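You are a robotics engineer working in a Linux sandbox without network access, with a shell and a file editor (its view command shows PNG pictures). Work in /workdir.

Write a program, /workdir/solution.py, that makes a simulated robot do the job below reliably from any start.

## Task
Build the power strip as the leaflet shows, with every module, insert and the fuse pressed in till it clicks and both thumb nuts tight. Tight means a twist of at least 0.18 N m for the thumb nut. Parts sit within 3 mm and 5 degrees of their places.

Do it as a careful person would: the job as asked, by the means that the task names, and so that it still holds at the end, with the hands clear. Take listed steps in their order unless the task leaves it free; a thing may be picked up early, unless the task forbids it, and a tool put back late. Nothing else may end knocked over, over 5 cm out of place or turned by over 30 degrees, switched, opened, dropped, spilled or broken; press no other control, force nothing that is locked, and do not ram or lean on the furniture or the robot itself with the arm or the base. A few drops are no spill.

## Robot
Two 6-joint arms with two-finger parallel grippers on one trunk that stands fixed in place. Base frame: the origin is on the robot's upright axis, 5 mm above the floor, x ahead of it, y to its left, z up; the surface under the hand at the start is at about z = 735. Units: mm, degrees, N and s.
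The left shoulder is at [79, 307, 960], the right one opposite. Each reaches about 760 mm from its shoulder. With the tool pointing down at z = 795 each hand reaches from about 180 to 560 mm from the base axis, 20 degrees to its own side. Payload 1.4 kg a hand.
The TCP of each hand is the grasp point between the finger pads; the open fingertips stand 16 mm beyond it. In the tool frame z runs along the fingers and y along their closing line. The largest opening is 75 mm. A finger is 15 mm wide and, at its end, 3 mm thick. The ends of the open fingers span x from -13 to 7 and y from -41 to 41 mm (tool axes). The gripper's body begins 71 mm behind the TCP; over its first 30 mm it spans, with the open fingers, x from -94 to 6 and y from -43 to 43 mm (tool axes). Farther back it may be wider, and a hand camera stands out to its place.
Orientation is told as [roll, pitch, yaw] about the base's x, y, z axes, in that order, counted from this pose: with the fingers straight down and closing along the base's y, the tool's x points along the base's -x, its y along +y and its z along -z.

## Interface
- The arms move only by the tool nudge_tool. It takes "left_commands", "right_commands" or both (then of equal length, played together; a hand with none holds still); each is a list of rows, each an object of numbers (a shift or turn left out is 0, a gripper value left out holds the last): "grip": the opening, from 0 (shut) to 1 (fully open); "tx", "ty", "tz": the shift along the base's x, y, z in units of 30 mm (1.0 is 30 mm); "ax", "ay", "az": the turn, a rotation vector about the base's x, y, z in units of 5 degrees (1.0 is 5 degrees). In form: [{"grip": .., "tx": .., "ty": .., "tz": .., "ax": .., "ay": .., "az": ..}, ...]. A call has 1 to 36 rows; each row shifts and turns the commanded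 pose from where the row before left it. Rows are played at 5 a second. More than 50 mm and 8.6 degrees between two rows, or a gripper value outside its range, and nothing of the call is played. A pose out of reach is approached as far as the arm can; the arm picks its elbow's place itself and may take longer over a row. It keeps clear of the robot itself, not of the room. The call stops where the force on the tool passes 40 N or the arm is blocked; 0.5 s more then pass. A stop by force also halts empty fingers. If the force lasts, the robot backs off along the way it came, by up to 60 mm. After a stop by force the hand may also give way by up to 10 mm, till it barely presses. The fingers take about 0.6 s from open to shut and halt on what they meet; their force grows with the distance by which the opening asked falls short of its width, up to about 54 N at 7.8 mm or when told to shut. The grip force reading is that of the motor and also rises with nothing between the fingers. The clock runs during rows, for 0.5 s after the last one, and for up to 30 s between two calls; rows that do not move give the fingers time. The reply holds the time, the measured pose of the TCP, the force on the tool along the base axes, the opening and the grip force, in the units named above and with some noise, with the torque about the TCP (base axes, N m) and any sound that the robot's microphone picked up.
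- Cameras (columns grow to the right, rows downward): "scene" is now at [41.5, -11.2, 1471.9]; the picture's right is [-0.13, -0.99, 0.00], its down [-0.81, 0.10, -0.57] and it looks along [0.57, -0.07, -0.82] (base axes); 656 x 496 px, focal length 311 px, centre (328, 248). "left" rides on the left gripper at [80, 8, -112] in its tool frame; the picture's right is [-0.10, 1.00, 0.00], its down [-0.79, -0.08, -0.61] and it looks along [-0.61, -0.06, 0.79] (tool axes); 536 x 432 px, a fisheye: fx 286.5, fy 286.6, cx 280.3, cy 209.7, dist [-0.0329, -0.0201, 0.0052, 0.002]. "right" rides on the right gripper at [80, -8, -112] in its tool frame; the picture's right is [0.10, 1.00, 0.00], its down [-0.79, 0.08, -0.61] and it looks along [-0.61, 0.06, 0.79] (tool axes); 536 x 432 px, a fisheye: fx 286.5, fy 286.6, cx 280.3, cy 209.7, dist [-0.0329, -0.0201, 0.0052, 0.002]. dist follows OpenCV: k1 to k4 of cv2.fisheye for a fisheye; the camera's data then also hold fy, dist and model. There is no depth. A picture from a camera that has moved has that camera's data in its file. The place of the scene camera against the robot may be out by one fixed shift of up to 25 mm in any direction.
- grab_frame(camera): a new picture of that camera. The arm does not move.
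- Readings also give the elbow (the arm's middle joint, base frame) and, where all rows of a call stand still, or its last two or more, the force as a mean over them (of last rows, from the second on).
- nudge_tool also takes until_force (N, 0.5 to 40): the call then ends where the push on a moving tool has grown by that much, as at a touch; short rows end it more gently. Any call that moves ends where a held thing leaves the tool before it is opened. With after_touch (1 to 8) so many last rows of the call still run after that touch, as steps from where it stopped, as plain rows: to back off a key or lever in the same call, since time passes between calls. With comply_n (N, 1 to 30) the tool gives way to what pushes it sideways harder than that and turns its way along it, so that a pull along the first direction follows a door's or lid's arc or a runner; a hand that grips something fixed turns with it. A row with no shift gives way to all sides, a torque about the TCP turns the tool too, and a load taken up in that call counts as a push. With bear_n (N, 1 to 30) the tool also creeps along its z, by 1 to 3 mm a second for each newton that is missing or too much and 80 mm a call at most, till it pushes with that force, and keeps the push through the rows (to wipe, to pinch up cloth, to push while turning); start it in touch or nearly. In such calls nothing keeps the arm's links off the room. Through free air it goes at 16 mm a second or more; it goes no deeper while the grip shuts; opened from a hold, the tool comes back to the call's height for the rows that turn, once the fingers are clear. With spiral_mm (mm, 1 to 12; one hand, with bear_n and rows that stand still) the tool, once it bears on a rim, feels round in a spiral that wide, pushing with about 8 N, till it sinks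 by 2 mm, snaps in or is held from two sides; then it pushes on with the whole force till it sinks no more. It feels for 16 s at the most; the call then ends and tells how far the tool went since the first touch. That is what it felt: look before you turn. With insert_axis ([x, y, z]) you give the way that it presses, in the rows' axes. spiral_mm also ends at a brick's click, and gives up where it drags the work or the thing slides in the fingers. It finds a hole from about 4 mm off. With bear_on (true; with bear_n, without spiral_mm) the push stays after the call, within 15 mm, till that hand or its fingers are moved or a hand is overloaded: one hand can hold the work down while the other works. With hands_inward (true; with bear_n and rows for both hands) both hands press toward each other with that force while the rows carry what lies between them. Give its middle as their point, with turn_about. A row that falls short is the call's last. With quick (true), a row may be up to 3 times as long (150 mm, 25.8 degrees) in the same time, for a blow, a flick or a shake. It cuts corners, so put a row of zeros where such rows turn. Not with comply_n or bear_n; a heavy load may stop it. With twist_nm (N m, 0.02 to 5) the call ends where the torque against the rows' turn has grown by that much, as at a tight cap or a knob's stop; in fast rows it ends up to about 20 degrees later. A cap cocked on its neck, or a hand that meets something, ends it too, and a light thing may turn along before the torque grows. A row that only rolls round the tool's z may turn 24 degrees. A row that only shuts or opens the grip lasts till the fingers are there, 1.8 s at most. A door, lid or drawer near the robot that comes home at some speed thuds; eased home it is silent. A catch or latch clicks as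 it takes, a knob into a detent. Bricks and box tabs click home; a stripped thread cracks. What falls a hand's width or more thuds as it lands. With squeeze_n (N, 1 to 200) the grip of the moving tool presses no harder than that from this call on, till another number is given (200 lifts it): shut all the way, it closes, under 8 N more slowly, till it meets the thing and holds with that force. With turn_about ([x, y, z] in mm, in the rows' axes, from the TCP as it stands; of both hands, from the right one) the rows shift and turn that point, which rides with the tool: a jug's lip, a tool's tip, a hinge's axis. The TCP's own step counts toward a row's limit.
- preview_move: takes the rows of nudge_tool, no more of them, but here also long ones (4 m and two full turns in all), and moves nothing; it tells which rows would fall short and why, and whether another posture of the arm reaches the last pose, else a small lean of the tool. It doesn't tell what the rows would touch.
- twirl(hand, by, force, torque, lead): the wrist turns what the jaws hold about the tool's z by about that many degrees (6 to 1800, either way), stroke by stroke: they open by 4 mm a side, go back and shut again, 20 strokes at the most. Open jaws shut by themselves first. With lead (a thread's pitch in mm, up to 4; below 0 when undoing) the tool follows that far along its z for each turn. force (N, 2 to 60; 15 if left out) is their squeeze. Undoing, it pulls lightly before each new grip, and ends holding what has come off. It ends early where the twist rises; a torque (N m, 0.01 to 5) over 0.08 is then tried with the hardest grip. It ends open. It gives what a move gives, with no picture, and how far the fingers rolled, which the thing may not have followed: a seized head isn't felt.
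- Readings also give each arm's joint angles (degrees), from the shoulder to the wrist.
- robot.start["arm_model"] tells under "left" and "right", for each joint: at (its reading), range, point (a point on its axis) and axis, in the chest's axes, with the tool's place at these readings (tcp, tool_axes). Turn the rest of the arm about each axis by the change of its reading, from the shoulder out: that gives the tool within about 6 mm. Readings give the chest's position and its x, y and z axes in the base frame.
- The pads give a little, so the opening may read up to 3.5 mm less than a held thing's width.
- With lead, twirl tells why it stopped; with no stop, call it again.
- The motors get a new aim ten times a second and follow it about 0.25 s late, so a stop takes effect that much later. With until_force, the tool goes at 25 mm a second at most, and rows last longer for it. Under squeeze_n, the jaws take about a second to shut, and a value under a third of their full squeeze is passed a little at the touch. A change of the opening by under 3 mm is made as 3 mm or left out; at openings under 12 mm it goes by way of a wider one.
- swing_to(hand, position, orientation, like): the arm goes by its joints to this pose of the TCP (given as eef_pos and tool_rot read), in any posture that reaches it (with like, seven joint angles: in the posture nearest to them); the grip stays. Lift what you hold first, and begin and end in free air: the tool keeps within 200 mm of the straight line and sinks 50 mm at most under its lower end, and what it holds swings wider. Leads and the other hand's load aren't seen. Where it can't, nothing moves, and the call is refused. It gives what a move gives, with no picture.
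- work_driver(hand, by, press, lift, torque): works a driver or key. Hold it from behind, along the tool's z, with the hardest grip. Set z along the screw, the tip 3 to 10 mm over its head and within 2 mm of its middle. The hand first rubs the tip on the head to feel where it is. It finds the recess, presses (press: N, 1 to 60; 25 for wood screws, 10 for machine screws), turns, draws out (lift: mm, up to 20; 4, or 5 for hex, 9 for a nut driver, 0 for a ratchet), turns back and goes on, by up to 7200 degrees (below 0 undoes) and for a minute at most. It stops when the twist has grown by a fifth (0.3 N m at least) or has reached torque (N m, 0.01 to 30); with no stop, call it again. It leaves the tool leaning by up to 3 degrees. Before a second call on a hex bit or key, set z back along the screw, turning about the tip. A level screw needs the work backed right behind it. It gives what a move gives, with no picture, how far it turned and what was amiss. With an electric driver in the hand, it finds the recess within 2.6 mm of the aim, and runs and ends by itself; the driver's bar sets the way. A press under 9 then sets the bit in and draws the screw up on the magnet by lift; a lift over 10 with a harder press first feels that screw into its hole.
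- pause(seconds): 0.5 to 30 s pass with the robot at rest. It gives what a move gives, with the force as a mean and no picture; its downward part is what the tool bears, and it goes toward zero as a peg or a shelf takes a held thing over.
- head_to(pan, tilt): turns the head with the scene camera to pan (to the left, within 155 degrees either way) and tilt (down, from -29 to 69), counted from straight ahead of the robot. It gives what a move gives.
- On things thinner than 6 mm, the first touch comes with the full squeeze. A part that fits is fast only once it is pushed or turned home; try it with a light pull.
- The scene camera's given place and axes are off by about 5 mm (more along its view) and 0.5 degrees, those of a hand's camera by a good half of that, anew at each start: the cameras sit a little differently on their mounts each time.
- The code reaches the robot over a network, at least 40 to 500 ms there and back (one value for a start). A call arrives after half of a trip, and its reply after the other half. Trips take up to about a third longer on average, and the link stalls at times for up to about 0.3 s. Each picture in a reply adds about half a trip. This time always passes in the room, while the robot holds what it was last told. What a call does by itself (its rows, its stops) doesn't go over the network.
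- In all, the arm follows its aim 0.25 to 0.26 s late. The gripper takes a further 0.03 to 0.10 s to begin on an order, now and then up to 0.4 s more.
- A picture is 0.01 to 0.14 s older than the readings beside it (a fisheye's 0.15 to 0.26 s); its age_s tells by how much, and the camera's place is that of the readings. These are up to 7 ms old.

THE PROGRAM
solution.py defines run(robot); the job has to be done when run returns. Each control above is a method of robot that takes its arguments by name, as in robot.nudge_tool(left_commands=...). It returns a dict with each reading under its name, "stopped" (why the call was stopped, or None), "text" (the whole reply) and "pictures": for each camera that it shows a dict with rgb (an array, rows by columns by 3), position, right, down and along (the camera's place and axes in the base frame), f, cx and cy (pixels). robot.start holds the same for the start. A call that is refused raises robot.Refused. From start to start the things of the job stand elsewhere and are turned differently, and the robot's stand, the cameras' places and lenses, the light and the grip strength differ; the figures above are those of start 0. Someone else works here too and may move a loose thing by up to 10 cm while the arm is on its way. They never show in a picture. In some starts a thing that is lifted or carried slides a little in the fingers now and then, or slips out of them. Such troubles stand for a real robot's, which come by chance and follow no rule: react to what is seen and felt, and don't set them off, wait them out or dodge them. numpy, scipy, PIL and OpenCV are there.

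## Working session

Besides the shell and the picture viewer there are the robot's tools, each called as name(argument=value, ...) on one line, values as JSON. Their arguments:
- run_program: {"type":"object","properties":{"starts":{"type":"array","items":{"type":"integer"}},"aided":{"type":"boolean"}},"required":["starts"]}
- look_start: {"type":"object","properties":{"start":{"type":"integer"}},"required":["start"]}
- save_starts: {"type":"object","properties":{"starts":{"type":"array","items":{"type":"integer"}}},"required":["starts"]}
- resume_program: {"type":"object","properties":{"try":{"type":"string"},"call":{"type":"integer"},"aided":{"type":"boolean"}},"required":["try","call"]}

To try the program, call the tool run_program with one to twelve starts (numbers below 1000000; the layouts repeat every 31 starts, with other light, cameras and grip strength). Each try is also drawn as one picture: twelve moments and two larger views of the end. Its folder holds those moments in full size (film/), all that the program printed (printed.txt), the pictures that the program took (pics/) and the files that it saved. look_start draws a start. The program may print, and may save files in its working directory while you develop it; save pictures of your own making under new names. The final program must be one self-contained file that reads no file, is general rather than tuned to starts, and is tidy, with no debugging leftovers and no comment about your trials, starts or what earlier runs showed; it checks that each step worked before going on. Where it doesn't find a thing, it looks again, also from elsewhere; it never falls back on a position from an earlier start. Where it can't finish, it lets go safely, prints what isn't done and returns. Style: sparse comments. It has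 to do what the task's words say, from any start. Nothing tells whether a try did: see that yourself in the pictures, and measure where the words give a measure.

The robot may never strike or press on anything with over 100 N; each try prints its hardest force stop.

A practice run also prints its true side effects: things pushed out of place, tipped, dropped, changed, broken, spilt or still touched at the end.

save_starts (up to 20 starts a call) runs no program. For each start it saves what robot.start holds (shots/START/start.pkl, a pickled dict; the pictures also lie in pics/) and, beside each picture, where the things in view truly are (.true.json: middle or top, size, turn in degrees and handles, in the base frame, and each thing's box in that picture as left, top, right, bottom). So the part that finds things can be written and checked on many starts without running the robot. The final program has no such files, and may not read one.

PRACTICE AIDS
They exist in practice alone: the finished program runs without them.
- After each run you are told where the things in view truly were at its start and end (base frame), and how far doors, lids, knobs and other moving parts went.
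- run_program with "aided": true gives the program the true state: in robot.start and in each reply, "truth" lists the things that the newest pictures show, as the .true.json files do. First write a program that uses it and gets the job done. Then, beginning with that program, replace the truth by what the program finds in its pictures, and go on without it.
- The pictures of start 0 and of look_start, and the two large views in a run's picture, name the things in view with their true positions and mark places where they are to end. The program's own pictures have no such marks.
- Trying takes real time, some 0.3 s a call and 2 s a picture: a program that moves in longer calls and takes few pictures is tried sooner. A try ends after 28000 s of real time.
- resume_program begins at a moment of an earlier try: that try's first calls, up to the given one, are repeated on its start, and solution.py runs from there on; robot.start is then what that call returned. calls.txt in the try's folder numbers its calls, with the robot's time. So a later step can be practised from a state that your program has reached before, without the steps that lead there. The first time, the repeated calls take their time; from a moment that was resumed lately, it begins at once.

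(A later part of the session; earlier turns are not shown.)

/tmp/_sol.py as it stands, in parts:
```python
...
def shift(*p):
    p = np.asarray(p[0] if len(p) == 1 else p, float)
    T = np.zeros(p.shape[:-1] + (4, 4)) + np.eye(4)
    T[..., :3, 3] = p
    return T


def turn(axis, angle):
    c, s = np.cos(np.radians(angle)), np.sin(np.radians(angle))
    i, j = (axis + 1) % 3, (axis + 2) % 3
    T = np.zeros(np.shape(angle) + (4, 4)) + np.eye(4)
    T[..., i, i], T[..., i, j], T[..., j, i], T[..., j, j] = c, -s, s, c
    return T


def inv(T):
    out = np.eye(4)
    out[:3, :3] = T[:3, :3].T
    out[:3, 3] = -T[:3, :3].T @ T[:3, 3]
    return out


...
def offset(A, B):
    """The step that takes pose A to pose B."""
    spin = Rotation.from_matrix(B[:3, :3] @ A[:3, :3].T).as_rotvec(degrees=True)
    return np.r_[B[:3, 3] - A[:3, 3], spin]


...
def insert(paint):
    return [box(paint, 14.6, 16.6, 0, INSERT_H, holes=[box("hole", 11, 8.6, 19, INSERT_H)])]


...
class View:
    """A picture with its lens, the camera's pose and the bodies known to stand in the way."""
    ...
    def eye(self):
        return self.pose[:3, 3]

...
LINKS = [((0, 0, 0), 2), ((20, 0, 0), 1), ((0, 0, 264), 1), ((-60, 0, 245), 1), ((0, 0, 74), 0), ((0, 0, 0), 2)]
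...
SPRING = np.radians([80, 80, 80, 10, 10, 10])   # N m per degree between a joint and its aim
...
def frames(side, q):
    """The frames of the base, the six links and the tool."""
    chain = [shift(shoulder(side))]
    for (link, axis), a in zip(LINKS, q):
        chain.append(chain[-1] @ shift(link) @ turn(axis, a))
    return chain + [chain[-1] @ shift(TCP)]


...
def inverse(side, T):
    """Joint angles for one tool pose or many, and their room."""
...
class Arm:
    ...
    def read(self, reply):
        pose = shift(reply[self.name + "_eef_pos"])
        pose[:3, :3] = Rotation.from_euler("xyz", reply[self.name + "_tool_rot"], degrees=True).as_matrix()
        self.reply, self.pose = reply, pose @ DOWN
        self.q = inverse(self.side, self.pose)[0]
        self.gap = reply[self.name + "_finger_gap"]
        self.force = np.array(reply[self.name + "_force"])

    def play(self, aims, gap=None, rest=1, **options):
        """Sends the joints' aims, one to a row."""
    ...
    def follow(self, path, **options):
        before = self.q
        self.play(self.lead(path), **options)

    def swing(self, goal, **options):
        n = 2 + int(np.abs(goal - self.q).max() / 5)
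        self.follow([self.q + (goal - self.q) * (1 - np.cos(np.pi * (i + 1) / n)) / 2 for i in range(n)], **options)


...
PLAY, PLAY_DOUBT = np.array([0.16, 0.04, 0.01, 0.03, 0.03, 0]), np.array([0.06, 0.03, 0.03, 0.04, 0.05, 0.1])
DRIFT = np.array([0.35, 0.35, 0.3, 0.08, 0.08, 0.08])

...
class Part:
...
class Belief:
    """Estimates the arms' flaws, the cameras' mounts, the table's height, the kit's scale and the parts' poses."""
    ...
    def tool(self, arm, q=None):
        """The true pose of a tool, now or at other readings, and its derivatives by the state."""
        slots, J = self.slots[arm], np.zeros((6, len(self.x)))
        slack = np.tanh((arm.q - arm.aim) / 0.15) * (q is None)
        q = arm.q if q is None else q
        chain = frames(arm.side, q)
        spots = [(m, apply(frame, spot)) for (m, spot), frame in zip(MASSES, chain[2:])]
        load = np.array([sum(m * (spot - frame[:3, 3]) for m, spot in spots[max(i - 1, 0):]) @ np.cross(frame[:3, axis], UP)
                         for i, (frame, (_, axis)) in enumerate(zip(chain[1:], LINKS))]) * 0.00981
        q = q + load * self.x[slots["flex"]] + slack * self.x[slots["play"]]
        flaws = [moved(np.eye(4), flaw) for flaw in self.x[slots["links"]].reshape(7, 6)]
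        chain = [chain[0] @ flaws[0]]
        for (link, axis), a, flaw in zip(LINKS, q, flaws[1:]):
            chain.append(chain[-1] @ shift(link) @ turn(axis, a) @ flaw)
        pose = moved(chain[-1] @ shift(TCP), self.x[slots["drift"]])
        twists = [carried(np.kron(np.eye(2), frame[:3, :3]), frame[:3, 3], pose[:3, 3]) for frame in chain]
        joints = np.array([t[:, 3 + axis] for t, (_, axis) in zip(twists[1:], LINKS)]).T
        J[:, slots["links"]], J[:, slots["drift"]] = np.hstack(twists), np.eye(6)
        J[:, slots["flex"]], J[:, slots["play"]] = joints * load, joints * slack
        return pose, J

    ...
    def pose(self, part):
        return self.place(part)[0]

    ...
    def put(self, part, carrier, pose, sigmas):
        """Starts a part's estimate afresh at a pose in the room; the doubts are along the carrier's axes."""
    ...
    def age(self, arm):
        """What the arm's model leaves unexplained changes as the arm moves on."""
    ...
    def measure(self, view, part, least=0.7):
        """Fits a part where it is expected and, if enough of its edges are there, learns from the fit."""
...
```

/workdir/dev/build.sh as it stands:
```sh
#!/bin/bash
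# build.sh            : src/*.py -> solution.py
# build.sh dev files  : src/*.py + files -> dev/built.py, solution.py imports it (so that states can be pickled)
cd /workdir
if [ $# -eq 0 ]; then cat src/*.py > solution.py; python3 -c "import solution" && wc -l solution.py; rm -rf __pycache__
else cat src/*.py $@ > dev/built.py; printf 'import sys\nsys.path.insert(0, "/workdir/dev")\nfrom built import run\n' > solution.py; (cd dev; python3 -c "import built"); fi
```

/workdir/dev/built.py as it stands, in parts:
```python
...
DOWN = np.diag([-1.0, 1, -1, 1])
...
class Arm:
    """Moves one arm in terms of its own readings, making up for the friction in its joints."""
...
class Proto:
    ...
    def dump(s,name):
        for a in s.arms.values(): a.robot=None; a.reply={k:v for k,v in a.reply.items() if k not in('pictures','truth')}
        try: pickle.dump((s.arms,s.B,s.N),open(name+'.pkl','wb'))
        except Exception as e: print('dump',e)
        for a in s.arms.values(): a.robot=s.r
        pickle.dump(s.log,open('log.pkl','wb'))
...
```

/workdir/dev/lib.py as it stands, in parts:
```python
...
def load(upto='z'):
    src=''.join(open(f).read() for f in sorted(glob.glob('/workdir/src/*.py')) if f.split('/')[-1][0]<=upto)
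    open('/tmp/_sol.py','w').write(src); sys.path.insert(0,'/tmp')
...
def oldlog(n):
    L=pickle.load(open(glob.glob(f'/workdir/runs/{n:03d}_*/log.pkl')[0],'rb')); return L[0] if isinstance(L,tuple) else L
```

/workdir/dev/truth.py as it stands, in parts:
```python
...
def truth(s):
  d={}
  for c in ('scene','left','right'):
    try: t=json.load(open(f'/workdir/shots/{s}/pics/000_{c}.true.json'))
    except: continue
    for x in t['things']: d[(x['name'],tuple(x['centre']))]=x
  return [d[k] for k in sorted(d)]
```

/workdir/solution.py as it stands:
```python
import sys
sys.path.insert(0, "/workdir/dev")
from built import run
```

```bash
cd /workdir && cat dev/proto.py dev/lib.py dev/pl1.py dev/sv1.py dev/truth.py dev/shp.py dev/e1.py dev/e2.py dev/e3.py
```

```text
import pickle
np.set_printoptions(precision=2,suppress=True,linewidth=200)
KIND={'module channel':'channel','strip cover':'cover','charger module':'charger','thumb nut':'nut','fuse carrier':'fuse'}
class Proto:
    def __init__(s,robot,state=None):
        s.r=robot; s.log=[]
        if state:
            s.arms,s.B,s.N=pickle.load(open(state,'rb'))
            for a in s.arms.values(): a.robot=robot
            return
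        s.arms={h:Arm(robot,h) for h in('left','right')}; s.B=B=Belief(robot.start,list(s.arms.values())); s.N={}
        v=View(robot.start['pictures']['scene'])
        for t in robot.start['truth']:
            k=KIND.get(t['name'],t['name']); c=np.array(t['centre'])
            if k=='mains module': k='red module' if norm(c[:2]-[381,-365])<5 else 'white module'
            if k=='data insert': k='blue insert' if c[1]<150 else 'yellow insert'
            if k not in SHAPES: continue
            T=shift(c[0],c[1],B.table)@turn(2,t['yaw'])
            if 'insert' in k: T=T@shift(0,0,7.3)@turn(1,90)@shift(0,0,-14.5)
            if k=='fuse': T=T@shift(0,0,8.3)@turn(1,81)@shift(0,0,-16)
            p=Part(k,None); B.put(p,None,T,[3,3,.02,.02,.02,2]); s.N[k+('2' if k in s.N else '')]=p
        B.measure(v,s.N['channel'])
    def dump(s,name):
        for a in s.arms.values(): a.robot=None; a.reply={k:v for k,v in a.reply.items() if k not in('pictures','truth')}
        try: pickle.dump((s.arms,s.B,s.N),open(name+'.pkl','wb'))
        except Exception as e: print('dump',e)
        for a in s.arms.values(): a.robot=s.r
        pickle.dump(s.log,open('log.pkl','wb'))
    def look(s,a,*names,tag='',fingers=False,quiet=False):
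        r=s.r.grab_frame(camera=a.name); v=View(r['pictures'][a.name],a); s.B.age(a); out=[]; s.truth=r.get('truth',[])
        if fingers: s.B.measure(v,Part('fingers',np.eye(4),a),.85)
        for n in names:
            f=s.B.measure(v,s.N[n],.6); out.append((n,f and (round(float(f.share),2),int(f.count),round(float(f.surprise),1))))
        s.log.append((tag,r['pictures'][a.name],v.pose,s.B.tool(a)[0],a.gap,{n:(p.kind,s.B.pose(p)) for n,p in s.N.items()},s.B.scale,names,s.truth))
        if not quiet: print(len(s.log)-1,tag,out)
        return v
    def tr(s,name,near):
        c=[t for t in s.truth if t['name']==name]
        if c: t=min(c,key=lambda t:norm(np.array(t['centre'])-near[:3,3])); print('  truth',{k:v for k,v in t.items() if k in('centre','yaw','tilt','foot_top_z')})
    def reach(s,a,T,**kw):
        q,m=s.B.joints(a,T)
        if m<0: print('UNREACHABLE',q); return False
        a.swing(q,**kw); return True
    def glide(s,a,T,stride=6,**kw):
        a.follow([s.B.joints(a,P)[0] for P in line(s.B.tool(a,a.q)[0],T,stride)],**kw)
    def settle(s,a,T,tol=.6):
        for i in range(4):
            e=offset(s.B.tool(a)[0],T)
            if norm(e[:2])<tol and abs(e[2])<1.5: break
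            q=a.q+s.B.joints(a,T)[0]-s.B.joints(a,s.B.tool(a)[0])[0]
            a.play(np.linspace(a.aim,a.lead([q])[0],4)[1:])
        print('  settle',i,offset(s.B.tool(a)[0],T))
    def calib(s,a,n=5):
        rng=np.random.default_rng(1); c=s.B.pose(s.N['channel'])[:3,3]
        while n:
            T=shift(c+[rng.uniform(-100,0),a.side*rng.uniform(30,230),rng.uniform(130,180)])@turn(2,-a.side*rng.uniform(-40,130))@turn(1,-rng.uniform(-15,30))@turn(0,rng.uniform(-15,15))@DOWN
            q,m=inverse(a.side,T)
            if m<8: continue
            n-=1; a.swing(q,rest=2); s.look(a,'channel',fingers=True,quiet=True)
    def park(s,a): a.swing(inverse(a.side,shift(250,480*a.side,980)@turn(2,40*a.side)@DOWN)[0])
    def extra(s,a):
        return {k:v for k,v in a.reply.items() if v is not None and not k.startswith(('left_','right_','chest','head','left joints','right joints')) and k not in('t','text','truth','pictures')} or ''
    def best(s,a,Ts):
        return max(Ts,key=lambda T:min(inverse(a.side,X)[1] for X in T[1:]))[0]
    def pick(s,a,n,G,gap=70,**kw):
        p=s.N[n]; B=s.B
        s.reach(a,raised(B.pose(p)@G,110),gap=gap); s.glide(a,raised(B.pose(p)@G,50),15,rest=2); s.look(a,'channel',n,tag='hover',fingers=True)
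        T=B.pose(p)@G; s.glide(a,T); s.settle(a,T,1.0)
        a.play([],gap=0,rest=4,**kw); print('  grip',a.gap,a.reply[a.name+'_grip_force'],a.force,s.extra(a))
        tool=B.tool(a)[0]; e=offset(inv(G),inv(tool)@B.pose(p)); B.put(p,a,tool@moved(inv(G),e*[1,0,1,0,1,0],np.zeros(3)),[1,.5,.7,1,1.5,1])
        s.glide(a,raised(T,100),15,rest=2); s.look(a,n,tag='lifted'); print('  in hand',offset(inv(G),p.local),a.gap)
    def over(s,a,n,goal,h,refs=('channel',)):
        p=s.N[n]; B=s.B
        s.reach(a,raised(goal()@inv(p.local),100)); s.glide(a,raised(goal()@inv(p.local),h+15),15,rest=2); s.look(a,*refs,n,tag='over')
        T=raised(goal()@inv(p.local),h); s.glide(a,T,4); s.settle(a,T)
    def state(s,a,n,goal,tag=''):
        g=goal(); print('  ',tag,offset(np.eye(4),inv(g)@s.B.pose(s.N[n])),a.force,s.extra(a))
    def press(s,a,n,goal,forces):
        p=s.N[n]
        for F in forces:
            here=s.B.pose(p); T=raised(goal(),here[2,3]-goal()[2,3])@inv(p.local); q=s.B.joints(a,T)[0]
            d=strain(a.side,q,-F*UP,p.local[:3,3]); a.play(np.linspace(a.aim,q+d+np.clip(d*3,-DRAG,DRAG),3)[1:]); s.state(a,n,goal,F)
    def relax(s,a): a.play(np.linspace(a.aim,a.q,4)[1:])
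    def release(s,a,n,carrier,gap):
        s.relax(a); P=s.B.pose(s.N[n]); a.play([],gap=gap,rest=3); s.B.put(s.N[n],carrier,P,[1,1,1.5,1,1,1.5] if carrier else [2,2,1,1,1,3])
        s.glide(a,raised(s.B.tool(a)[0],50),10,rest=2); s.look(a,'channel',n,tag='released'); print('  local',offset(np.eye(4),s.N[n].local)); s.glide(a,raised(s.B.tool(a)[0],60),20)
import glob,pickle,sys,time
def load(upto='z'):
    src=''.join(open(f).read() for f in sorted(glob.glob('/workdir/src/*.py')) if f.split('/')[-1][0]<=upto)
    open('/tmp/_sol.py','w').write(src); sys.path.insert(0,'/tmp')
load()
from _sol import *
np.set_printoptions(precision=2,suppress=True,linewidth=160)
def overlay(view,bodies,others=(),z=2,crop=None,text=''):
    im=cv2.resize((255*(view.rgb/255.)**0.7).astype('uint8'),None,fx=z,fy=z,interpolation=cv2.INTER_CUBIC)
    U=[]
    for b in bodies:
        o=Outline(view,b,[x for x in bodies if x is not b]+list(others))
        if len(o.points)==0: continue
        uv,ac,gap,cl=o.match(view,b.pose,2); U.append(uv)
        for p,g,c in zip(uv,gap,cl):
            cv2.circle(im,tuple(np.round(((p+.5)*z-.5)*16).astype(int)),14,(0,255,0) if c>.3 and abs(g)<.9 else (255,0,0),-1,cv2.LINE_AA,4)
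    if isinstance(crop,int):
        c=(U[0].min(0)+U[0].max(0))/2 if U else view.centre; h,w=view.rgb.shape[:2]
        x0=int(np.clip(c[0]-crop/2,0,w-crop));y0=int(np.clip(c[1]-crop/2,0,h-crop)); crop=(x0,y0,x0+crop,y0+crop)
    if crop: im=im[int(crop[1]*z):int(crop[1]*z)+int((crop[3]-crop[1])*z),int(crop[0]*z):int(crop[0]*z)+int((crop[2]-crop[0])*z)]
    if view.dist is not None: im=im[::-1,::-1]
    im=im.copy(); cv2.putText(im,text,(3,14),0,.45,(255,255,0),1)
    return im
def mont(ims,cols,out='/tmp/a.png'):
    h=max(i.shape[0] for i in ims);w=max(i.shape[1] for i in ims)
    ims=[np.pad(i,((0,h-i.shape[0]),(0,w-i.shape[1]),(0,0))) for i in ims]
    while len(ims)%cols: ims.append(ims[0]*0)
    cv2.imwrite(out,np.vstack([np.hstack(ims[i:i+cols]) for i in range(0,len(ims),cols)])[...,::-1])
def toolpose(l,h):
    T=shift(l[h+'_eef_pos']); T[:3,:3]=Rotation.from_euler('xyz',l[h+'_tool_rot'],degrees=True).as_matrix()@np.diag([-1.,1,-1]); return T
def oldlog(n):
    L=pickle.load(open(glob.glob(f'/workdir/runs/{n:03d}_*/log.pkl')[0],'rb')); return L[0] if isinstance(L,tuple) else L
import sys; sys.path.insert(0,'/workdir/dev')
from lib import *
from truth import truth
KIND={'module channel':'channel','strip cover':'cover','charger module':'charger','thumb nut':'nut','fuse carrier':'fuse'}
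HOME=[('fuse module',-2.5*BAY,FLOOR,1),('white module',-1.5*BAY,FLOOR,1),('red module',-.5*BAY,FLOOR,1),('white module',.5*BAY,FLOOR,1),('charger',1.5*BAY,FLOOR,1),('data module',2.5*BAY,FLOOR,1),
('end block',-STUD_X,FLOOR,0),('end block',STUD_X,FLOOR,0),('fuse',-2.5*BAY,FLOOR+16+7,.3),('blue insert',2.5*BAY-POCKET_X,FLOOR+16+7,.3),('yellow insert',2.5*BAY+POCKET_X,FLOOR+16+7,.3),('cover',0,WALL_TOP,0),('nut',-STUD_X,41,0),('nut',STUD_X,41,0)]
for s in map(int,sys.argv[1:]):
    st=pickle.load(open(f'/workdir/shots/{s}/start.pkl','rb'))
    class R: start=st
    arms=[Arm(R,h) for h in('left','right')]; B=Belief(st,arms); Tr=truth(s); v=View(st['pictures']['scene'])
    c=[t for t in Tr if t['name']=='module channel'][0]; B.x[0]=c['foot_top_z'][0]; B.x[1]=S=c['size'][0]/368; rng=np.random.default_rng(s); n=0;m=0
    for t in Tr:
        k=KIND.get(t['name'],t['name'])
        if k=='mains module': k=['white module','red module','white module'][n%3]; n+=1
        if k=='data insert': k=['blue insert','yellow insert'][m%2]; m+=1
        if k not in SHAPES: continue
        T=shift(*t['centre'][:2],B.table)@turn(2,t['yaw'])@(rests(k,S)[int(t['tilt']>45)] if k!='channel' else np.eye(4))
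        p=Part(k,None); B.put(p,None,T,[1]*6)
        if k=='channel': ch=p
    C=B.pose(ch); cy=C[1,3]; leaf=[np.array([(C[0,3]+180+z*.33+dx,cy+y,B.table+z+20) for dx in(0,100) for y in(-195,195)]) for z in range(0,280,20)]
    done=[]; out=[]; t0=time.time()
    for k,x,z,F in HOME:
        goal=C@shift(x*S,0,z*S); best=None
        for p in B.parts:
            if p.kind!=k or p in done: continue
            rel=Relief(B.table,leaf+[apply(B.pose(o),sol.corners*S) for o in B.parts if o is not p for sol in SHAPES[o.kind]])
            G=np.array([(x,y) for x in range(230,620,10) for y in range(-450,450,10)],float); room=rel.room[rel.cell(G)]; spots=[]
            for _ in range(12):
                sc=np.minimum(room,60)*3+np.minimum(np.min([norm(G-q,axis=1) for q in spots],0),150) if spots else np.minimum(room,60)*3-.2*norm(G-[350,0],axis=1)
                spots.append(G[(sc-.1*norm(G-[380,0],axis=1)).argmax()])
            mv=Planner(B,arms,rel).first_move(p,goal,F*28,spots)
            if best is None or (mv and (best[0] is None or mv.cost<best[0].cost)): best=mv,p
        if best is None: out.append('-'); continue
        mv,p=best; r=min(norm(B.pose(p)[:2,3]-shoulder(sd)[:2]) for sd in(-1,1))
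        out.append(f'{k[:3]}:{mv.cost:.0f}{"" if mv.final else "*"}' if mv else f'{k}:NONE(r={r:.0f})'); done.append(p); B.put(p,ch,goal,[1]*6)
    print(s,' '.join(out),f'{time.time()-t0:.0f}s',flush=True)
import sys; sys.path.insert(0,'/workdir/dev')
from lib import *
from truth import truth
TN={'channel':'module channel','cover':'strip cover','charger':'charger module','nut':'thumb nut','fuse':'fuse carrier','white module':'mains module','red module':'mains module','blue insert':'data insert','yellow insert':'data insert'}
ims=[]
for s in map(int,sys.argv[1:]):
    st=pickle.load(open(f'/workdir/shots/{s}/start.pkl','rb')); t0=time.time()
    class R: start=st
    arms=[Arm(R,h) for h in('left','right')]; B=Belief(st,arms); Tr=truth(s); v=View(st['pictures']['scene']); S=Search(B,v); out=[]
    def err(k,xy): return min([norm(np.array(t['centre'][:2])-xy) for t in Tr if t['name']==TN.get(k,k)]+[999])
    for k in('channel','leaflet','cover'):
        f=S.leaflet(B.pose(B.parts[0])) if k=='leaflet' else S.identify(k,S.leads(k)[0],rests(k,1))
        p=Part(k,None); B.put(p,None,raised(f.pose,B.table-f.pose[2,3]),[15,15,.05,.05,.05,4]); g=B.measure(v,p,.4)
        out.append(f'{k[:3]} {f.share:.2f}/{g.share:.2f} e{err(k,B.pose(p)[:2,3]):.0f} y{bearing(B.pose(p)[:3,0]):.0f}')
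    for k in list(LOOKS)[1:]:
        out.append(k[:3]+':'+','.join(f'{l[3]*100:.0f}'+('+' if err(k,l[:2])<32 else '') for l in S.leads(k,4)))
    print(s,' '.join(out),f'{time.time()-t0:.0f}s'); ims.append(overlay(v,B.bodies(),z=1.3,crop=(100,60,560,360)))
mont(ims,3)
import json
def truth(s):
  d={}
  for c in ('scene','left','right'):
    try: t=json.load(open(f'/workdir/shots/{s}/pics/000_{c}.true.json'))
    except: continue
    for x in t['things']: d[(x['name'],tuple(x['centre']))]=x
  return [d[k] for k in sorted(d)]
import sys; sys.path.insert(0,'/workdir/dev')
from lib import *
L=pickle.load(open(glob.glob(f'/workdir/runs/{int(sys.argv[1]):03d}_*/log.pkl')[0],'rb')); ims=[]
for i in sys.argv[2:]:
    raw=i.endswith('r'); tag,pic,pose,tool,gap,N,S,names,tr=L[int(i.rstrip('r'))]
    v=View(pic); v.pose=pose; v.screens=[Body(finger_solids(gap),tool)]
    ims.append(overlay(v,[] if raw else [Body(SHAPES[N[n][0]],N[n][1],S) for n in names],z=2,crop=(130,70,430,330),text=f'{i} {tag}'))
mont(ims,min(3,len(ims)))
import pickle
def run(robot):
    a=Arm(robot,'right'); rng=np.random.default_rng(0); log=[]
    def rec(tag,g): log.append((tag,g,a.aim.copy(),a.q.copy()))
    def dither(Q,amps,per=1): return [q+A*DRAG*(-1)**(i//per) for i,(q,A) in enumerate(zip(Q,amps))]
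    for k in range(9):
        while True:
            T=shift(rng.uniform(330,520),rng.uniform(-400,-100),rng.uniform(850,870))@turn(2,rng.uniform(-60,110))@turn(1,rng.uniform(-25,25))@DOWN
            g,m=inverse(a.side,T)
            if m>6: break
        a.swing(g); T0=T
        for tag,n,a0,a1,per in(('d2-0',12,2,0,1),('d4-0',12,4,0,1),('d3-1',16,3,1,1),('d2-1',20,2,1,1),('s1.6',20,1.6,.6,2),('ramp',8,0,0,0)):
            T=moved(T0,rng.normal(size=6)*[2,2,2,.5,.5,.5]); g=inverse(a.side,T)[0]
            if per: a.play(dither([g]*n,np.linspace(a0,a1,n),per)+[g])
            else: a.play(np.linspace(a.aim,a.lead([g])[0],n+1)[1:])
            rec(tag,g)
    pickle.dump(log,open('log.pkl','wb'))
def run(robot):
    s=Proto(robot); a=s.arms['right']; B=s.B; ch=s.N['channel']; s.calib(a)
    print({n:B.pose(p)[:2,3] for n,p in s.N.items()})
    for n,k,tn in(('red module',-.5,'mains module'),('white module2',.5,'mains module')):
        goal=lambda:B.pose(ch)@shift(np.array([k*BAY,0,FLOOR])*B.scale)
        Gs=[shift(0,0,36*B.scale-3)@turn(2,y)@DOWN for y in(0,180)]
        G=s.best(a,[(G,B.pose(s.N[n])@G) for G in Gs]); s.pick(a,n,G)
        p=s.N[n]
        if inverse(a.side,goal()@inv(p.local))[1]<inverse(a.side,goal()@turn(2,180)@inv(p.local))[1]: p.local=p.local@turn(2,180)
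        s.over(a,n,goal,19); s.state(a,n,goal,'above')
        for h in(15,11,7,3,0): s.glide(a,raised(goal()@inv(p.local),h),2); s.state(a,n,goal,f'h{h}')
        s.press(a,n,goal,(2,4,7,10,14,18,22,26)); s.release(a,n,ch,70); s.tr(tn,goal())
    s.dump('state')
def run(robot):
    s=Proto(robot); a,b=s.arms['right'],s.arms['left']; B=s.B; s.park(b)
    def pv(T):
        A=frames(-1,a.aim)[-1]; rows=[]
        for X in (shift(100,0,0)@T,T):
            rows.append(dict(zip(("tx", "ty", "tz", "ax", "ay", "az"), map(float, offset(A,X) / [30, 30, 30, 5, 5, 5])))); A=X
        return robot.preview_move(right_commands=rows)
    print(pv(shift(300,-300,760)@DOWN)); print(pv(shift(170,-100,760)@DOWN))
    for y in(-50,-300,-550):
      for yaw,tilt,z in((0,0,750),(0,0,800),(0,0,850),(0,-30,750),(0,30,750),(90,0,750),(-90,0,750),(90,0,850)):
        lo,hi=110,300
        for i in range(5):
            x=(lo+hi)/2; T=shift(x,y,z)@turn(2,yaw)@turn(1,tilt)@DOWN; r=pv(T)
            if 'short' in r['text'] or 'meet' in r['text']: lo=x; why=r['text']
            else: hi=x
        print(y,yaw,tilt,z,round(hi),inverse(-1,T)[0].round(),why[:130].replace('\n',' '))
```

View /workdir/start0/pics/000_scene.png

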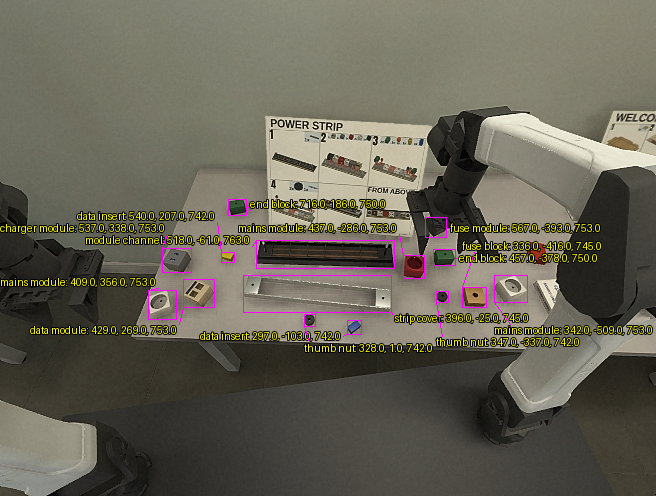

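```bash
cd /workdir && cat > dev/e4.py <<'EOF'
import pickle
def run(robot):
    a=Arm(robot,'right'); log=[]
    def rec(tag): log.append((tag,a.aim.copy(),a.q.copy(),a.force.copy(),np.array(a.reply['right_ft_torque']),a.reply['t']))
    def sync(q):
        T=frames(-1,q)[-1]; r=robot.swing_to(hand='right',position=[float(v) for v in T[:3,3]],orientation=[float(v) for v in Rotation.from_matrix((T@DOWN)[:3,:3]).as_euler('xyz',degrees=True)])
        a.read(r); a.aim=q.copy(); rec('sync'); print({k:v for k,v in r.items() if not k.startswith(('left','right','chest','head')) and k not in('text','pictures')})
    rec('start')
    g=inverse(-1,shift(480,-150,860)@turn(2,70)@DOWN)[0]
    a.swing(g); rec('swing'); a.play([],rest=6); rec('rest'); sync(a.q); a.play([],rest=6); rec('rest'); sync(a.q); a.play([],rest=6); rec('rest')
    a.swing(a.q+2); rec('swing')
    for i in range(22): a.play([a.aim+.04]); rec('up')
    a.swing(a.q-2); rec('swing')
    for i in range(12): a.play([a.aim-.1]); rec('down')
    for i in range(10): a.follow(np.linspace(a.q,g+(.6 if i%2==0 else -.6),4)[1:]); rec('alt')
    a.play(np.linspace(a.aim,g+10,5)[1:]); rec('fast'); a.play([],rest=6); rec('rest')
    sync(g); a.play([],rest=6); rec('rest')
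    for i in range(4): a.follow(np.linspace(a.q,g+(2 if i%2==0 else -2),4)[1:]); rec('alt')
    pickle.dump(log,open('log.pkl','wb'))
EOF
dev/build.sh dev/e4.py
```

```text
(no output)
```

run_program(starts=[2], aided=true)

```text
start 2: the program ran to its end; ended at 74 s after 60 calls; force stops 0; side effects: none; picture: runs/015_start2/film.png
truly, at the start (base frame, mm): module channel middle [435.0, -65.0, 763.0], turned -92.0 degrees; end block middle [237.0, -70.0, 750.0], turned -121.0 degrees; end block middle [520.0, -215.0, 750.0], turned 8.0 degrees; strip cover middle [334.0, -71.0, 745.0], turned -92.0 degrees; fuse module middle [379.0, -460.0, 753.0], turned 89.0 degrees; mains module middle [416.0, 206.0, 753.0], turned 113.0 degrees; mains module middle [381.0, -365.0, 753.0], turned -127.0 degrees; mains module middle [574.0, -387.0, 753.0], turned -44.0 degrees; charger module middle [498.0, 366.0, 753.0], turned 141.0 degrees; data module middle [389.0, 335.0, 753.0], turned -58.0 degrees; data insert middle [520.0, 107.0, 741.0], turned -79.0 degrees; data insert middle [601.0, 238.0, 741.0], turned 22.0 degrees; fuse carrier middle [239.0, -279.0, 742.0], turned 123.0 degrees; thumb nut middle [513.0, -74.0, 741.0], turned 145.0 degrees; thumb nut middle [250.0, -221.0, 741.0], turned -104.0 degrees; fuse block middle [287.0, -398.0, 744.0], turned -93.0 degrees
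truly, at the end (base frame, mm): module channel middle [435.0, -65.0, 763.0], turned -92.0 degrees; end block middle [237.0, -70.0, 750.0], turned -121.0 degrees; end block middle [520.0, -215.0, 750.0], turned 8.0 degrees; strip cover middle [334.0, -71.0, 745.0], turned -92.0 degrees; fuse module middle [379.0, -460.0, 753.0], turned 89.0 degrees; mains module middle [416.0, 206.0, 753.0], turned 113.0 degrees; mains module middle [381.0, -365.0, 753.0], turned -127.0 degrees; mains module middle [574.0, -387.0, 753.0], turned -44.0 degrees; charger module middle [498.0, 366.0, 753.0], turned 141.0 degrees; data module middle [389.0, 335.0, 753.0], turned -58.0 degrees; data insert middle [520.0, 107.0, 741.0], turned -79.0 degrees; data insert middle [601.0, 238.0, 741.0], turned 22.0 degrees; fuse carrier middle [239.0, -279.0, 742.0], turned 123.0 degrees; thumb nut middle [513.0, -74.0, 741.0], turned 145.0 degrees; thumb nut middle [250.0, -221.0, 741.0], turned -104.0 degrees; power strip leaflet middle [659.0, -77.0, 866.0], turned -93.0 degrees
ot_top_z': [733.0, 750.0]}, {'name': 'power strip leaflet', 'centre': [659.0, -77.0, 866.0], 'size': [420.0, 193.0, 265.0], 'yaw': -93.0, 'tilt': 0, 'foot_top_z': [733.0, 999.0]}]}
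{'stopped': None, 't': 66.4, 'truth': [{'name': 'module channel', 'centre': [435.0, -65.0, 763.0], 'size': [397.0, 82.0, 59.0], 'yaw': -92.0, 'tilt': 0, 'foot_top_z': [733.0, 793.0]}, {'name': 'end block', 'centre': [237.0, -70.0, 750.0], 'size': [32.0, 49.0, 32.0], 'yaw': -121.0, 'tilt': 0, 'foot_top_z': [733.0, 766.0]}, {'name': 'end block', 'centre': [520.0, -215.0, 750.0], 'size': [32.0, 49.0, 32.0], 'yaw': 8.0, 'tilt': 0, 'foot_top_z': [733.0, 766.0]}, {'name': 'strip cover', 'centre': [334.0, -71.0, 745.0], 'size': [389.0, 56.0, 22.0], 'yaw': -92.0, 'tilt': 0, 'foot_top_z': [733.0, 756.0]}, {'name': 'fuse module', 'centre': [379.0, -460.0, 753.0], 'size': [51.0, 49.0, 39.0], 'yaw': 89.0, 'tilt': 0, 'foot_top_z': [733.0, 772.0]}, {'name': 'mains module', 'centre': [416.0, 206.0, 753.0], 'size': [51.0, 49.0, 39.0], 'yaw': 113.0, 'tilt': 0, 'foot_top_z': [733.0, 772.0]}, {'name': 'mains module', 'centre': [381.0, -365.0, 753.0], 'size': [51.0, 49.0, 39.0], 'yaw': -127.0, 'tilt': 0, 'foot_top_z': [733.0, 772.0]}, {'name': 'mains module', 'centre': [574.0, -387.0, 753.0], 'size': [51.0, 49.0, 39.0], 'yaw': -44.0, 'tilt': 0, 'foot_top_z': [733.0, 772.0]}, {'name': 'charger module', 'centre': [498.0, 366.0, 753.0], 'size': [51.0, 49.0, 39.0], 'yaw': 141.0, 'tilt': 0, 'foot_top_z': [733.0, 772.0]}, {'name': 'data module', 'centre': [389.0, 335.0, 753.0], 'size': [51.0, 49.0, 39.0], 'yaw': -58.0, 'tilt': 0, 'foot_top_z': [733.0, 772.0]}, {'name': 'data insert', 'centre': [520.0, 107.0, 741.0], 'size': [16.0, 18.0, 31.0], 'yaw': -79.0, 'tilt': 90, 'foot_top_z': [733.0, 749.0]}, {'name': 'data insert', 'centre': [601.0, 238.0, 741.0], 'size': [16.0, 18.0, 31.0], 'yaw': 22.0, 'tilt': 90, 'foot_top_z': [733.0, 749.0]}, {'name': 'fuse carrier', 'centre': [239.0, -279.0, 742.0],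 'size': [19.0, 19.0, 35.0], 'yaw': 123.0, 'tilt': 81, 'foot_top_z': [728.0, 756.0]}, {'name': 'thumb nut', 'centre': [513.0, -74.0, 741.0], 'size': [27.0, 26.0, 16.0], 'yaw': 145.0, 'tilt': 0, 'foot_top_z': [733.0, 750.0]}, {'name': 'thumb nut', 'centre': [250.0, -221.0, 741.0], 'size': [27.0, 26.0, 16.0], 'yaw': -104.0, 'tilt': 0, 'foot_top_z': [733.0, 750.0]}, {'name': 'power strip leaflet', 'centre': [659.0, -77.0, 866.0], 'size': [420.0, 193.0, 265.0], 'yaw': -93.0, 'tilt': 0, 'foot_top_z': [733.0, 999.0]}]}
```

```bash
cd /workdir && cat > /tmp/t.py <<'EOF'
import sys; sys.path.insert(0,'/workdir/dev')
from lib import *
L=oldlog(15); last=None
for i,(tag,aim,q,F,M,t) in enumerate(L):
    ch=frames(-1,q); p=ch[-1][:3,3]
    tau=np.array([(np.cross(p-f[:3,3],F)/1000+M)@f[:3,ax] for f,(_,ax) in zip(ch[1:],LINKS)])
    f=lambda v:' '.join('%4d'%round(x*100) for x in v)
    print('%-5s'%tag,f(aim-q),'|',f(q-last) if last is not None else '','|',f(-tau/SPRING) if tag not in('up','down') else ''); last=q
EOF
python3 /tmp/t.py
```

```text
start    0    0    0    0    0    0 |  |    6   -2    2   27   -9  -15
swing   35   29   30  -18   20  -55 | 1013 3308 -3207 -119   64 -5957 |    2   -7  -63 -534   39 -107
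rest    37   39   16   -7   27  -53 |   -3  -10   13  -11   -7   -2 |    6  -38  -74 -482   19  -84
sync    12   -4   32  -14    0   -8 |  -12    4  -32   14    0    8 |   37   18   14   39 -112    7
rest    13   -3   28  -11    0   -7 |   -1   -1    4   -3    0   -1 |   -6   20   20   77   -4   26
sync     4    1    2   -3    0    4 |   -4   -1   -2    3    0   -4 |   -4   12   18  108  -19   31
rest     4    5   -7    2    0    4 |   -1   -4    9   -5    0   -1 |   20    1  -16 -157  -72  -22
swing   36   77   56   27   32   55 |  184  203  194  213  208  185 |   12   25   17   27  -34   19
up      35   93  -14   49   37   51 |    5  -12   74  -19   -1    8 | 
up      37   75   -7    2   42   58 |    2   23   -3   51    0   -3 | 
up      41   79   -5    9   47   53 |   -1    0    2   -2   -1    9 | 
up      40   78   -1    9   43   60 |    6    4   -1    3    7   -4 | 
up      43   81    6   12   47   63 |    1    1   -2    1    0    1 | 
up      40   90   -4   18   45   60 |    7   -5   14   -2    6    7 | 
up      30   85   -2   10   44   48 |   15    8    2   11    5   16 | 
up      30   87    2   16   34   48 |    3    3    0   -2   14    4 | 
up      25   89    0   22   46   52 |    9    2    6   -1   -7    0 | 
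up      25   76  -42    3   36   54 |    4   17   46   23   13    2 | 
up      29   83  -41    7   41   58 |    1   -3    4    0    0    1 | 
up      28   96  -48   20   52   59 |    4   -9   11   -9   -7    3 | 
up      32  100  -44   24   56   63 |    0    0    0    0    0    0 | 
up      34   74  -27    3   47   60 |    3   30  -13   25   13    7 | 
up      32   78  -21    5   51   68 |    6    0   -2    2    1   -4 | 
up      36   82  -16    7   55   72 |    0   -1   -1    2    0    0 | 
up      31   92  -29   16   53   66 |    8   -5   17   -4    6    9 | 
up      35   96  -25   20   57   70 |    0    0    0    0    0    0 | 
up      34  100  -21   23   62   69 |    5    0    0    0   -1    5 | 
up      38  104  -17   27   66   73 |    0    0    0    0    0    0 | 
up      17   92  -40   22   24   55 |   25   16   26    9   46   22 | 
up      15   97  -33   22   29   53 |    5   -1   -2    4   -1    5 | 
swing  -36 -111  -89   -3  -44  -31 | -184 -169 -161 -237 -196 -209 |   10  -26  -15   -6   -5  -32
down   -36 -128  -23  -26  -39  -39 |  -10    6  -76   13  -15   -2 | 
down   -31 -103  -35  -12  -35  -42 |  -15  -35    2  -24  -14   -7 | 
down   -39 -103  -31  -17  -44  -49 |   -2  -10  -14   -5    0   -2 | 
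down   -31  -43  -64   38  -39  -59 |  -18  -70   23  -66  -15    0 | 
down   -40  -48  -79   28  -49  -58 |   -2   -5    4    0    0  -12 | 
down   -29  -82   55  -52  -37  -17 |  -20   23 -143   70  -22  -51 | 
down   -43  -81   26  -41  -33  -31 |    4  -11   19  -21  -14    4 | 
down   -36  -85    9   -7  -42  -44 |  -17   -6    7  -44   -1    3 | 
down   -36 -106   16  -30  -45  -43 |  -10   11  -17   14   -7  -10 | 
down   -47 -105    8  -32  -62  -55 |    2  -11   -2   -8    7    2 | 
down   -22  -93  -15  -16  -21  -40 |  -35  -21   13  -26  -51  -25 | 
down   -32 -115   40  -51  -30  -50 |    0   12  -65   25   -1    0 | 
alt     32   86   -6   30   55   39 |   98   29  242   96   63   80 |   -3   38   31   90  -22    8
alt    -34 -120    1  -57  -31  -46 |  -94  -74 -227 -113 -114 -115 |  -41   -2   16  175  104    5
alt     24   79  -13   16   40   39 |  102   81  234  127  129  114 |   -1   -8  -28 -210   18  -31
alt    -36 -126  -30  -54  -39  -48 | -100  -75 -203 -130 -121 -113 |   -5   -8  -20 -145    4  -16
alt     37   92   29   24   62   35 |   87   62  161  122   99  117 |   17   11    7   10  -70   46
alt    -33 -122    1  -69  -31  -35 |  -90  -66 -193 -106 -107 -130 |   10  -33   -7  111  -25    8
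alt     35   83   18   23   54   52 |   92   75  203  108  115  113 |   14   15    5  -29  -69   33
alt    -23 -109  -62  -33  -17  -24 | -102  -88 -140 -144 -129 -124 |    3  -27  -17  -17    0  -13
alt     36  108  -34   37   54   53 |  101   63  192  131  129  123 |   39   23   10  -31 -124   20
alt    -27  -77  -72    1  -29  -30 |  -97  -96 -182 -165 -116 -117 |    6  -32  -21  -23   -2  -34
fast    22   97   -1   55   66   38 | 1031  967 1039 1046 1005 1033 |  -19    6   -9 -119   64  -14
rest    22   97   -1   55   66   38 |    0    0    0    0    0    0 |   11    8   -6  -97  -49   37
sync   -18  -35  -24   18  -57  -38 | -960 -868 -977 -963 -877 -924 |   -5  -39  -61 -344   35  -81
rest    -4  -21  -36   23  -64  -34 |  -15  -14   12   -5    7   -5 |   20  -27  -17    0  -55  -12
alt     24   81   21   38   39   57 |  193  178  193  225  136  149 |   40   20   13   -6 -134   29
alt    -33  -75  -69   -6  -54  -39 | -384 -404 -410 -436 -386 -384 |  -20   -4  -10  -74   45  -11
alt     22   73   58   22   56   37 |  385  411  373  452  370  404 |  -12   11    1  -59   19   14
alt    -25  -95  -30  -26  -42  -62 | -393 -392 -412 -433 -382 -381 |   14   10   20  127  -49    9
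```

```bash
cd /workdir && cat dev/ekf1.py
```

```text
import sys; sys.path.insert(0,'/workdir/dev')
from lib import *
s=int(sys.argv[1]); L,M=pickle.load(open(f'/workdir/runs/008_start{s}/log.pkl','rb')); st=pickle.load(open(f'/workdir/runs/008_start{s}/start.pkl','rb'))
class R: start=st
arms={h:Arm(R,h) for h in('left','right')}; B=Belief(st,list(arms.values()))
c=[t for t in st['truth'] if t['name']=='module channel'][0]; print(c['size'][0]/368,c)
ch=Part('channel',None); B.put(ch,None,shift(*c['centre'][:2],B.table)@turn(2,c['yaw']),[10,10,.01,.01,.01,2])
v=View(st['pictures']['scene']); f=B.measure(v,ch,.5); print(f.share,f.good,B.scale,B.table)
aim={(m[0],m[3]['t']):m[1] for m in M}
E=[];FF={'left':[],'right':[]};ims=[]
for i,(tag,h,r,l) in enumerate(L):
    a=arms[h]; a.read(l); a.aim=aim[(h,l['t'])]; B.age(a); t=time.time()
    v=View(r['pictures'][h],a)
    if i%4==0:
        v.pose=B.mounts[a]; b=Body(finger_solids(75),np.eye(4)); f=refine(v,b.at(sweep(v,b,8)[0]),stiffness([4,4,4,.01,.01,.01])); FF[h].append(np.r_[-f.pose[:3,3],f.share])
        if i in(0,48): ims.append(overlay(v,[b.at(f.pose)],z=1.5))
    T0=inv(B.pose(ch))@B.tool(a)[0]; f=B.measure(v,ch,.8); T1=inv(B.pose(ch))@B.tool(a)[0]
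    if i%45 in(2,5,10,20,44): print(i,h,B.x[B.slots[a]['mount']],np.sqrt(np.diag(B.P))[B.slots[a]['mount']],round(B.scale,3),round(B.table,1))
    if i%45>=12 and f.good: E.append((tag,offset(T0,T1),f.surprise))
for tg in('cal','cal2'): print(tg,np.std([e[1] for e in E if e[0]==tg],0),np.mean([e[2] for e in E if e[0]==tg]))
for h in FF: print(h,np.median(FF[h],0),np.std(FF[h],0))
print('scene',B.x[B.slots['scene']])
mont(ims,2)
```

```bash
cd /workdir && export OMP_NUM_THREADS=1 && cp src/f_belief.py /tmp/f_old.py && cat > dev/ekf2.py <<'EOF'
import sys,os; sys.path.insert(0,'/workdir/dev')
from lib import *
import _sol
exec(sys.argv[1],_sol.__dict__)
for s in (2,5,14):
    L,M=pickle.load(open(f'/workdir/runs/008_start{s}/log.pkl','rb')); st=pickle.load(open(f'/workdir/runs/008_start{s}/start.pkl','rb'))
    class R: start=st
    arms={h:Arm(R,h) for h in('left','right')}; B=Belief(st,list(arms.values()))
    c=[t for t in st['truth'] if t['name']=='module channel'][0]
    ch=Part('channel',None); B.put(ch,None,shift(*c['centre'][:2],B.table)@turn(2,c['yaw']),[10,10,.01,.01,.01,2])
    v=View(st['pictures']['scene']); f=B.measure(v,ch,.5)
    aim={(m[0],m[3]['t']):m[1] for m in M}; E=[]
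    for i,(tag,h,r,l) in enumerate(L):
        a=arms[h]; a.read(l); a.aim=aim[(h,l['t'])]; B.age(a)
        v=View(r['pictures'][h],a)
        if i%45<3: B.measure(v,Part('fingers',np.eye(4),a),.85)
        T0=inv(B.pose(ch))@B.tool(a)[0]; f=B.measure(v,ch,.8); T1=inv(B.pose(ch))@B.tool(a)[0]
        if i%45>=10 and f and f.good: E.append((tag,offset(T0,T1),f.surprise))
    print(s,*[np.std([e[1] for e in E if e[0]==tg],0) for tg in('cal','cal2')],round(np.mean([e[2] for e in E]),2),round(B.scale-c['size'][0]/368,4))
    for a in arms.values(): print('   ',B.x[B.slots[a]['flex']],B.x[B.slots[a]['play']])
EOF
time python3 dev/ekf2.py pass
python3 - <<'EOF'
p='/workdir/src/f_belief.py'; s=open(p).read()
s=s.replace("""        slack = np.tanh((arm.q - arm.aim) / 0.15) * (q is None)
        q = arm.q if q is None else q
""","""        q, aim = (arm.q, arm.aim) if q is None else (q, q)
""").replace("""        q = q + load * self.x""","""        load += SPRING * (q - aim)
        slack = np.tanh(load / TAKE_UP)
        q = q + load * self.x""").replace("DRIFT = np","TAKE_UP = 0.2\nDRIFT = np")
open(p,'w').write(s)
EOF
for t in 0.1 0.3 1; do echo T $t; python3 dev/ekf2.py "TAKE_UP=$t; FLEX=np.array([.09,.09,.09,.75,.75,.75]); PLAY=np.full(6,.1); PLAY_DOUBT=np.full(6,.1)"; done
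```

```text
2 [0.32 0.55 0.32 0.05 0.04 0.04] [0.04 0.16 0.14 0.02 0.01 0.01] 0.69 0.0011
    [0.   0.04 0.02 0.48 0.99 0.51] [ 0.18  0.03 -0.01  0.03  0.05  0.04]
    [ 0.    0.03 -0.02  0.74  0.74  0.49] [0.16 0.06 0.01 0.03 0.02 0.04]
5 [0.11 0.25 0.15 0.04 0.03 0.02] [0.05 0.09 0.04 0.01 0.01 0.01] 0.4 0.0007
    [0.   0.03 0.01 0.41 0.89 0.5 ] [0.16 0.04 0.01 0.02 0.05 0.04]
    [0.   0.04 0.06 0.58 0.97 0.5 ] [0.18 0.05 0.02 0.04 0.06 0.03]
14 [0.14 0.21 0.13 0.03 0.02 0.02] [0.03 0.15 0.04 0.03 0.01 0.01] 0.39 0.0012
    [0.   0.05 0.03 0.54 1.06 0.5 ] [0.18 0.04 0.02 0.02 0.06 0.02]
    [0.   0.03 0.02 0.63 1.03 0.5 ] [0.16 0.05 0.02 0.03 0.03 0.03]
T 0.1
2 [0.21 0.29 0.28 0.06 0.03 0.02] [0.07 0.19 0.13 0.02 0.01 0.01] 0.57 0.0017
    [0.09 0.02 0.03 0.33 0.7  0.66] [0.13 0.09 0.08 0.03 0.1  0.02]
    [0.09 0.05 0.03 0.36 0.67 0.66] [0.13 0.07 0.04 0.11 0.06 0.03]
5 [0.16 0.22 0.37 0.05 0.02 0.02] [0.06 0.1  0.05 0.01 0.01 0.01] 0.44 0.0017
    [0.09 0.04 0.03 0.33 0.76 0.66] [0.1  0.09 0.1  0.03 0.09 0.04]
    [0.09 0.04 0.04 0.45 0.61 0.68] [0.14 0.09 0.12 0.09 0.1  0.03]
14 [0.17 0.26 0.15 0.04 0.02 0.02] [0.04 0.1  0.04 0.01 0.01 0.01] 0.37 -0.0008
    [0.09 0.05 0.05 0.37 0.7  0.71] [0.13 0.08 0.08 0.04 0.11 0.07]
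    [0.09 0.04 0.05 0.36 0.79 0.65] [0.13 0.09 0.09 0.11 0.05 0.03]
T 0.3
2 [0.09 0.3  0.18 0.04 0.03 0.02] [0.1  0.19 0.1  0.02 0.01 0.01] 0.55 0.0002
    [0.09 0.03 0.02 0.33 0.71 0.69] [0.18 0.09 0.08 0.07 0.13 0.08]
    [0.09 0.06 0.04 0.29 0.66 0.68] [0.14 0.07 0.04 0.17 0.09 0.08]
5 [0.15 0.23 0.35 0.05 0.02 0.02] [0.06 0.1  0.05 0.01 0.01 0.01] 0.49 0.0022
    [0.09 0.03 0.02 0.31 0.77 0.66] [0.12 0.09 0.1  0.04 0.1  0.07]
    [0.09 0.04 0.05 0.39 0.7  0.65] [0.14 0.09 0.13 0.14 0.12 0.06]
14 [0.17 0.26 0.15 0.04 0.02 0.02] [0.04 0.11 0.05 0.02 0.01 0.01] 0.4 -0.001
    [0.09 0.06 0.05 0.37 0.79 0.73] [0.16 0.08 0.08 0.05 0.13 0.09]
    [0.09 0.04 0.04 0.31 0.74 0.61] [0.15 0.09 0.09 0.16 0.09 0.05]
T 1
2 [0.12 0.37 0.24 0.05 0.03 0.02] [0.1  0.2  0.11 0.02 0.02 0.01] 0.75 0.0009
    [0.09 0.03 0.01 0.33 0.88 0.72] [0.32 0.09 0.08 0.08 0.12 0.1 ]
    [0.09 0.05 0.04 0.51 0.69 0.73] [0.23 0.07 0.04 0.12 0.1  0.1 ]
5 [0.11 0.27 0.34 0.05 0.02 0.02] [0.07 0.1  0.05 0.01 0.01 0.01] 0.54 0.0027
    [0.09 0.03 0.02 0.33 0.81 0.7 ] [0.16 0.09 0.1  0.07 0.11 0.09]
    [0.09 0.05 0.05 0.51 0.84 0.67] [0.23 0.08 0.13 0.13 0.11 0.09]
14 [0.09 0.26 0.14 0.04 0.02 0.02] [0.08 0.16 0.09 0.03 0.01 0.02] 0.5 -0.0
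    [0.09 0.06 0.05 0.41 0.94 0.73] [0.26 0.08 0.08 0.09 0.12 0.1 ]
    [0.09 0.03 0.04 0.46 0.74 0.57] [0.22 0.09 0.08 0.09 0.1  0.08]
real	0m40.822s
user	0m40.633s
sys	0m0.148s
```

```bash
cd /workdir && grep -rhoi ".\{60\}out of reach.\{80\}" runs/*/printed.txt | head -3; grep -rhoi ".\{30\}out_of_reach.\{80\}" runs/*/printed.txt | head -3; head -c 600 runs/015_start2/calls.txt; python3 - <<'EOF'
import sys; sys.path.insert(0,'dev')
from truth import truth
import numpy as np, collections
kit=('module channel','strip cover','charger module','thumb nut','fuse carrier','mains module','data insert','data module','fuse module','end block')
D=collections.defaultdict(list)
for s in range(21):
    T=truth(s); K=[t for t in T if t['name'] in kit]
    for t in T:
        if t['name'] not in kit: D[t['name']].append((round(min(np.linalg.norm(np.subtract(t['centre'],k['centre'])[:2]) for k in K)),t['size']))
    if K: C=np.array([k['centre'][:2] for k in K]); print(s,len(K),C.min(0),C.max(0),end='; ')
for k,v in D.items(): print('\n',k,sorted(x[0] for x in v),v[0][1])
EOF
```

```text
4  -0.17 -45.6  -90.54] [-1.1, -0.8, 0.4] 75.1 {'right hand out of reach, approached as far as the arm can': "row 15 (row 15: the arm would meet the rob
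1 3.6 s nudge_tool
2 5.4 s nudge_tool
3 6.2 s swing_to
4 8.0 s nudge_tool
5 8.8 s swing_to
6 10.6 s nudge_tool
7 11.8 s nudge_tool
8 12.8 s nudge_tool
9 13.8 s nudge_tool
10 14.8 s nudge_tool
11 15.8 s nudge_tool
12 16.8 s nudge_tool
13 17.9 s nudge_tool
14 18.9 s nudge_tool
15 19.9 s nudge_tool
16 20.9 s nudge_tool
17 21.9 s nudge_tool
18 22.9 s nudge_tool
19 23.9 s nudge_tool
20 24.9 s nudge_tool
21 25.9 s nudge_tool
22 26.9 s nudge_tool
23 27.9 s nudge_tool
24 28.9 s nudge_tool
25 29.9 s nudge_tool
26 30.9 s nudge_tool
27 31.9 s nudge_tool
28 32.9 s nudge_tool
29 33.9 s nudge_tool
30 35.1 s0 15 [ 297. -512.] [716. 356.]; 1 15 [ 215. -344.] [598. 550.]; 2 15 [ 237. -460.] [601. 366.]; 4 15 [ 358. -273.] [794. 457.]; 5 15 [ 262. -302.] [628. 431.]; 6 15 [ 238. -459.] [701. 350.]; 7 15 [ 174. -550.] [697. 295.]; 8 15 [ 287. -504.] [631. 384.]; 9 15 [ 207. -379.] [642. 425.]; 10 15 [ 273. -450.] [748. 417.]; 11 15 [ 307. -366.] [666. 453.]; 12 15 [ 217. -497.] [682. 250.]; 13 15 [ 271. -434.] [569. 405.]; 14 15 [ 218. -468.] [515. 374.]; 15 15 [ 247. -366.] [613. 457.]; 16 15 [ 276. -495.] [756. 342.]; 17 15 [ 258. -214.] [770. 658.]; 18 15 [ 255. -358.] [641. 514.]; 19 15 [ 279. -393.] [593. 482.]; 20 15 [ 252. -496.] [684. 387.]; 
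 fuse block [65, 68, 70, 73, 76, 80, 80, 83, 89, 93, 95, 99, 100, 106, 108, 111, 121] [45.0, 45.0, 20.0]

 visiting cards [101, 136, 237] [96.0, 58.0, 21.0]
```

```bash
cd /workdir && python3 - <<'EOF'
import cv2,numpy as np
ims=[cv2.imread(f'shots/{s}/pics/000_scene.png')[70:400] for s in (1,4,7,9,13,16)]
cv2.imwrite('/tmp/a.png',np.vstack([np.hstack(ims[i:i+2]) for i in (0,2,4)]))
EOF
```

```text
(no output)
```

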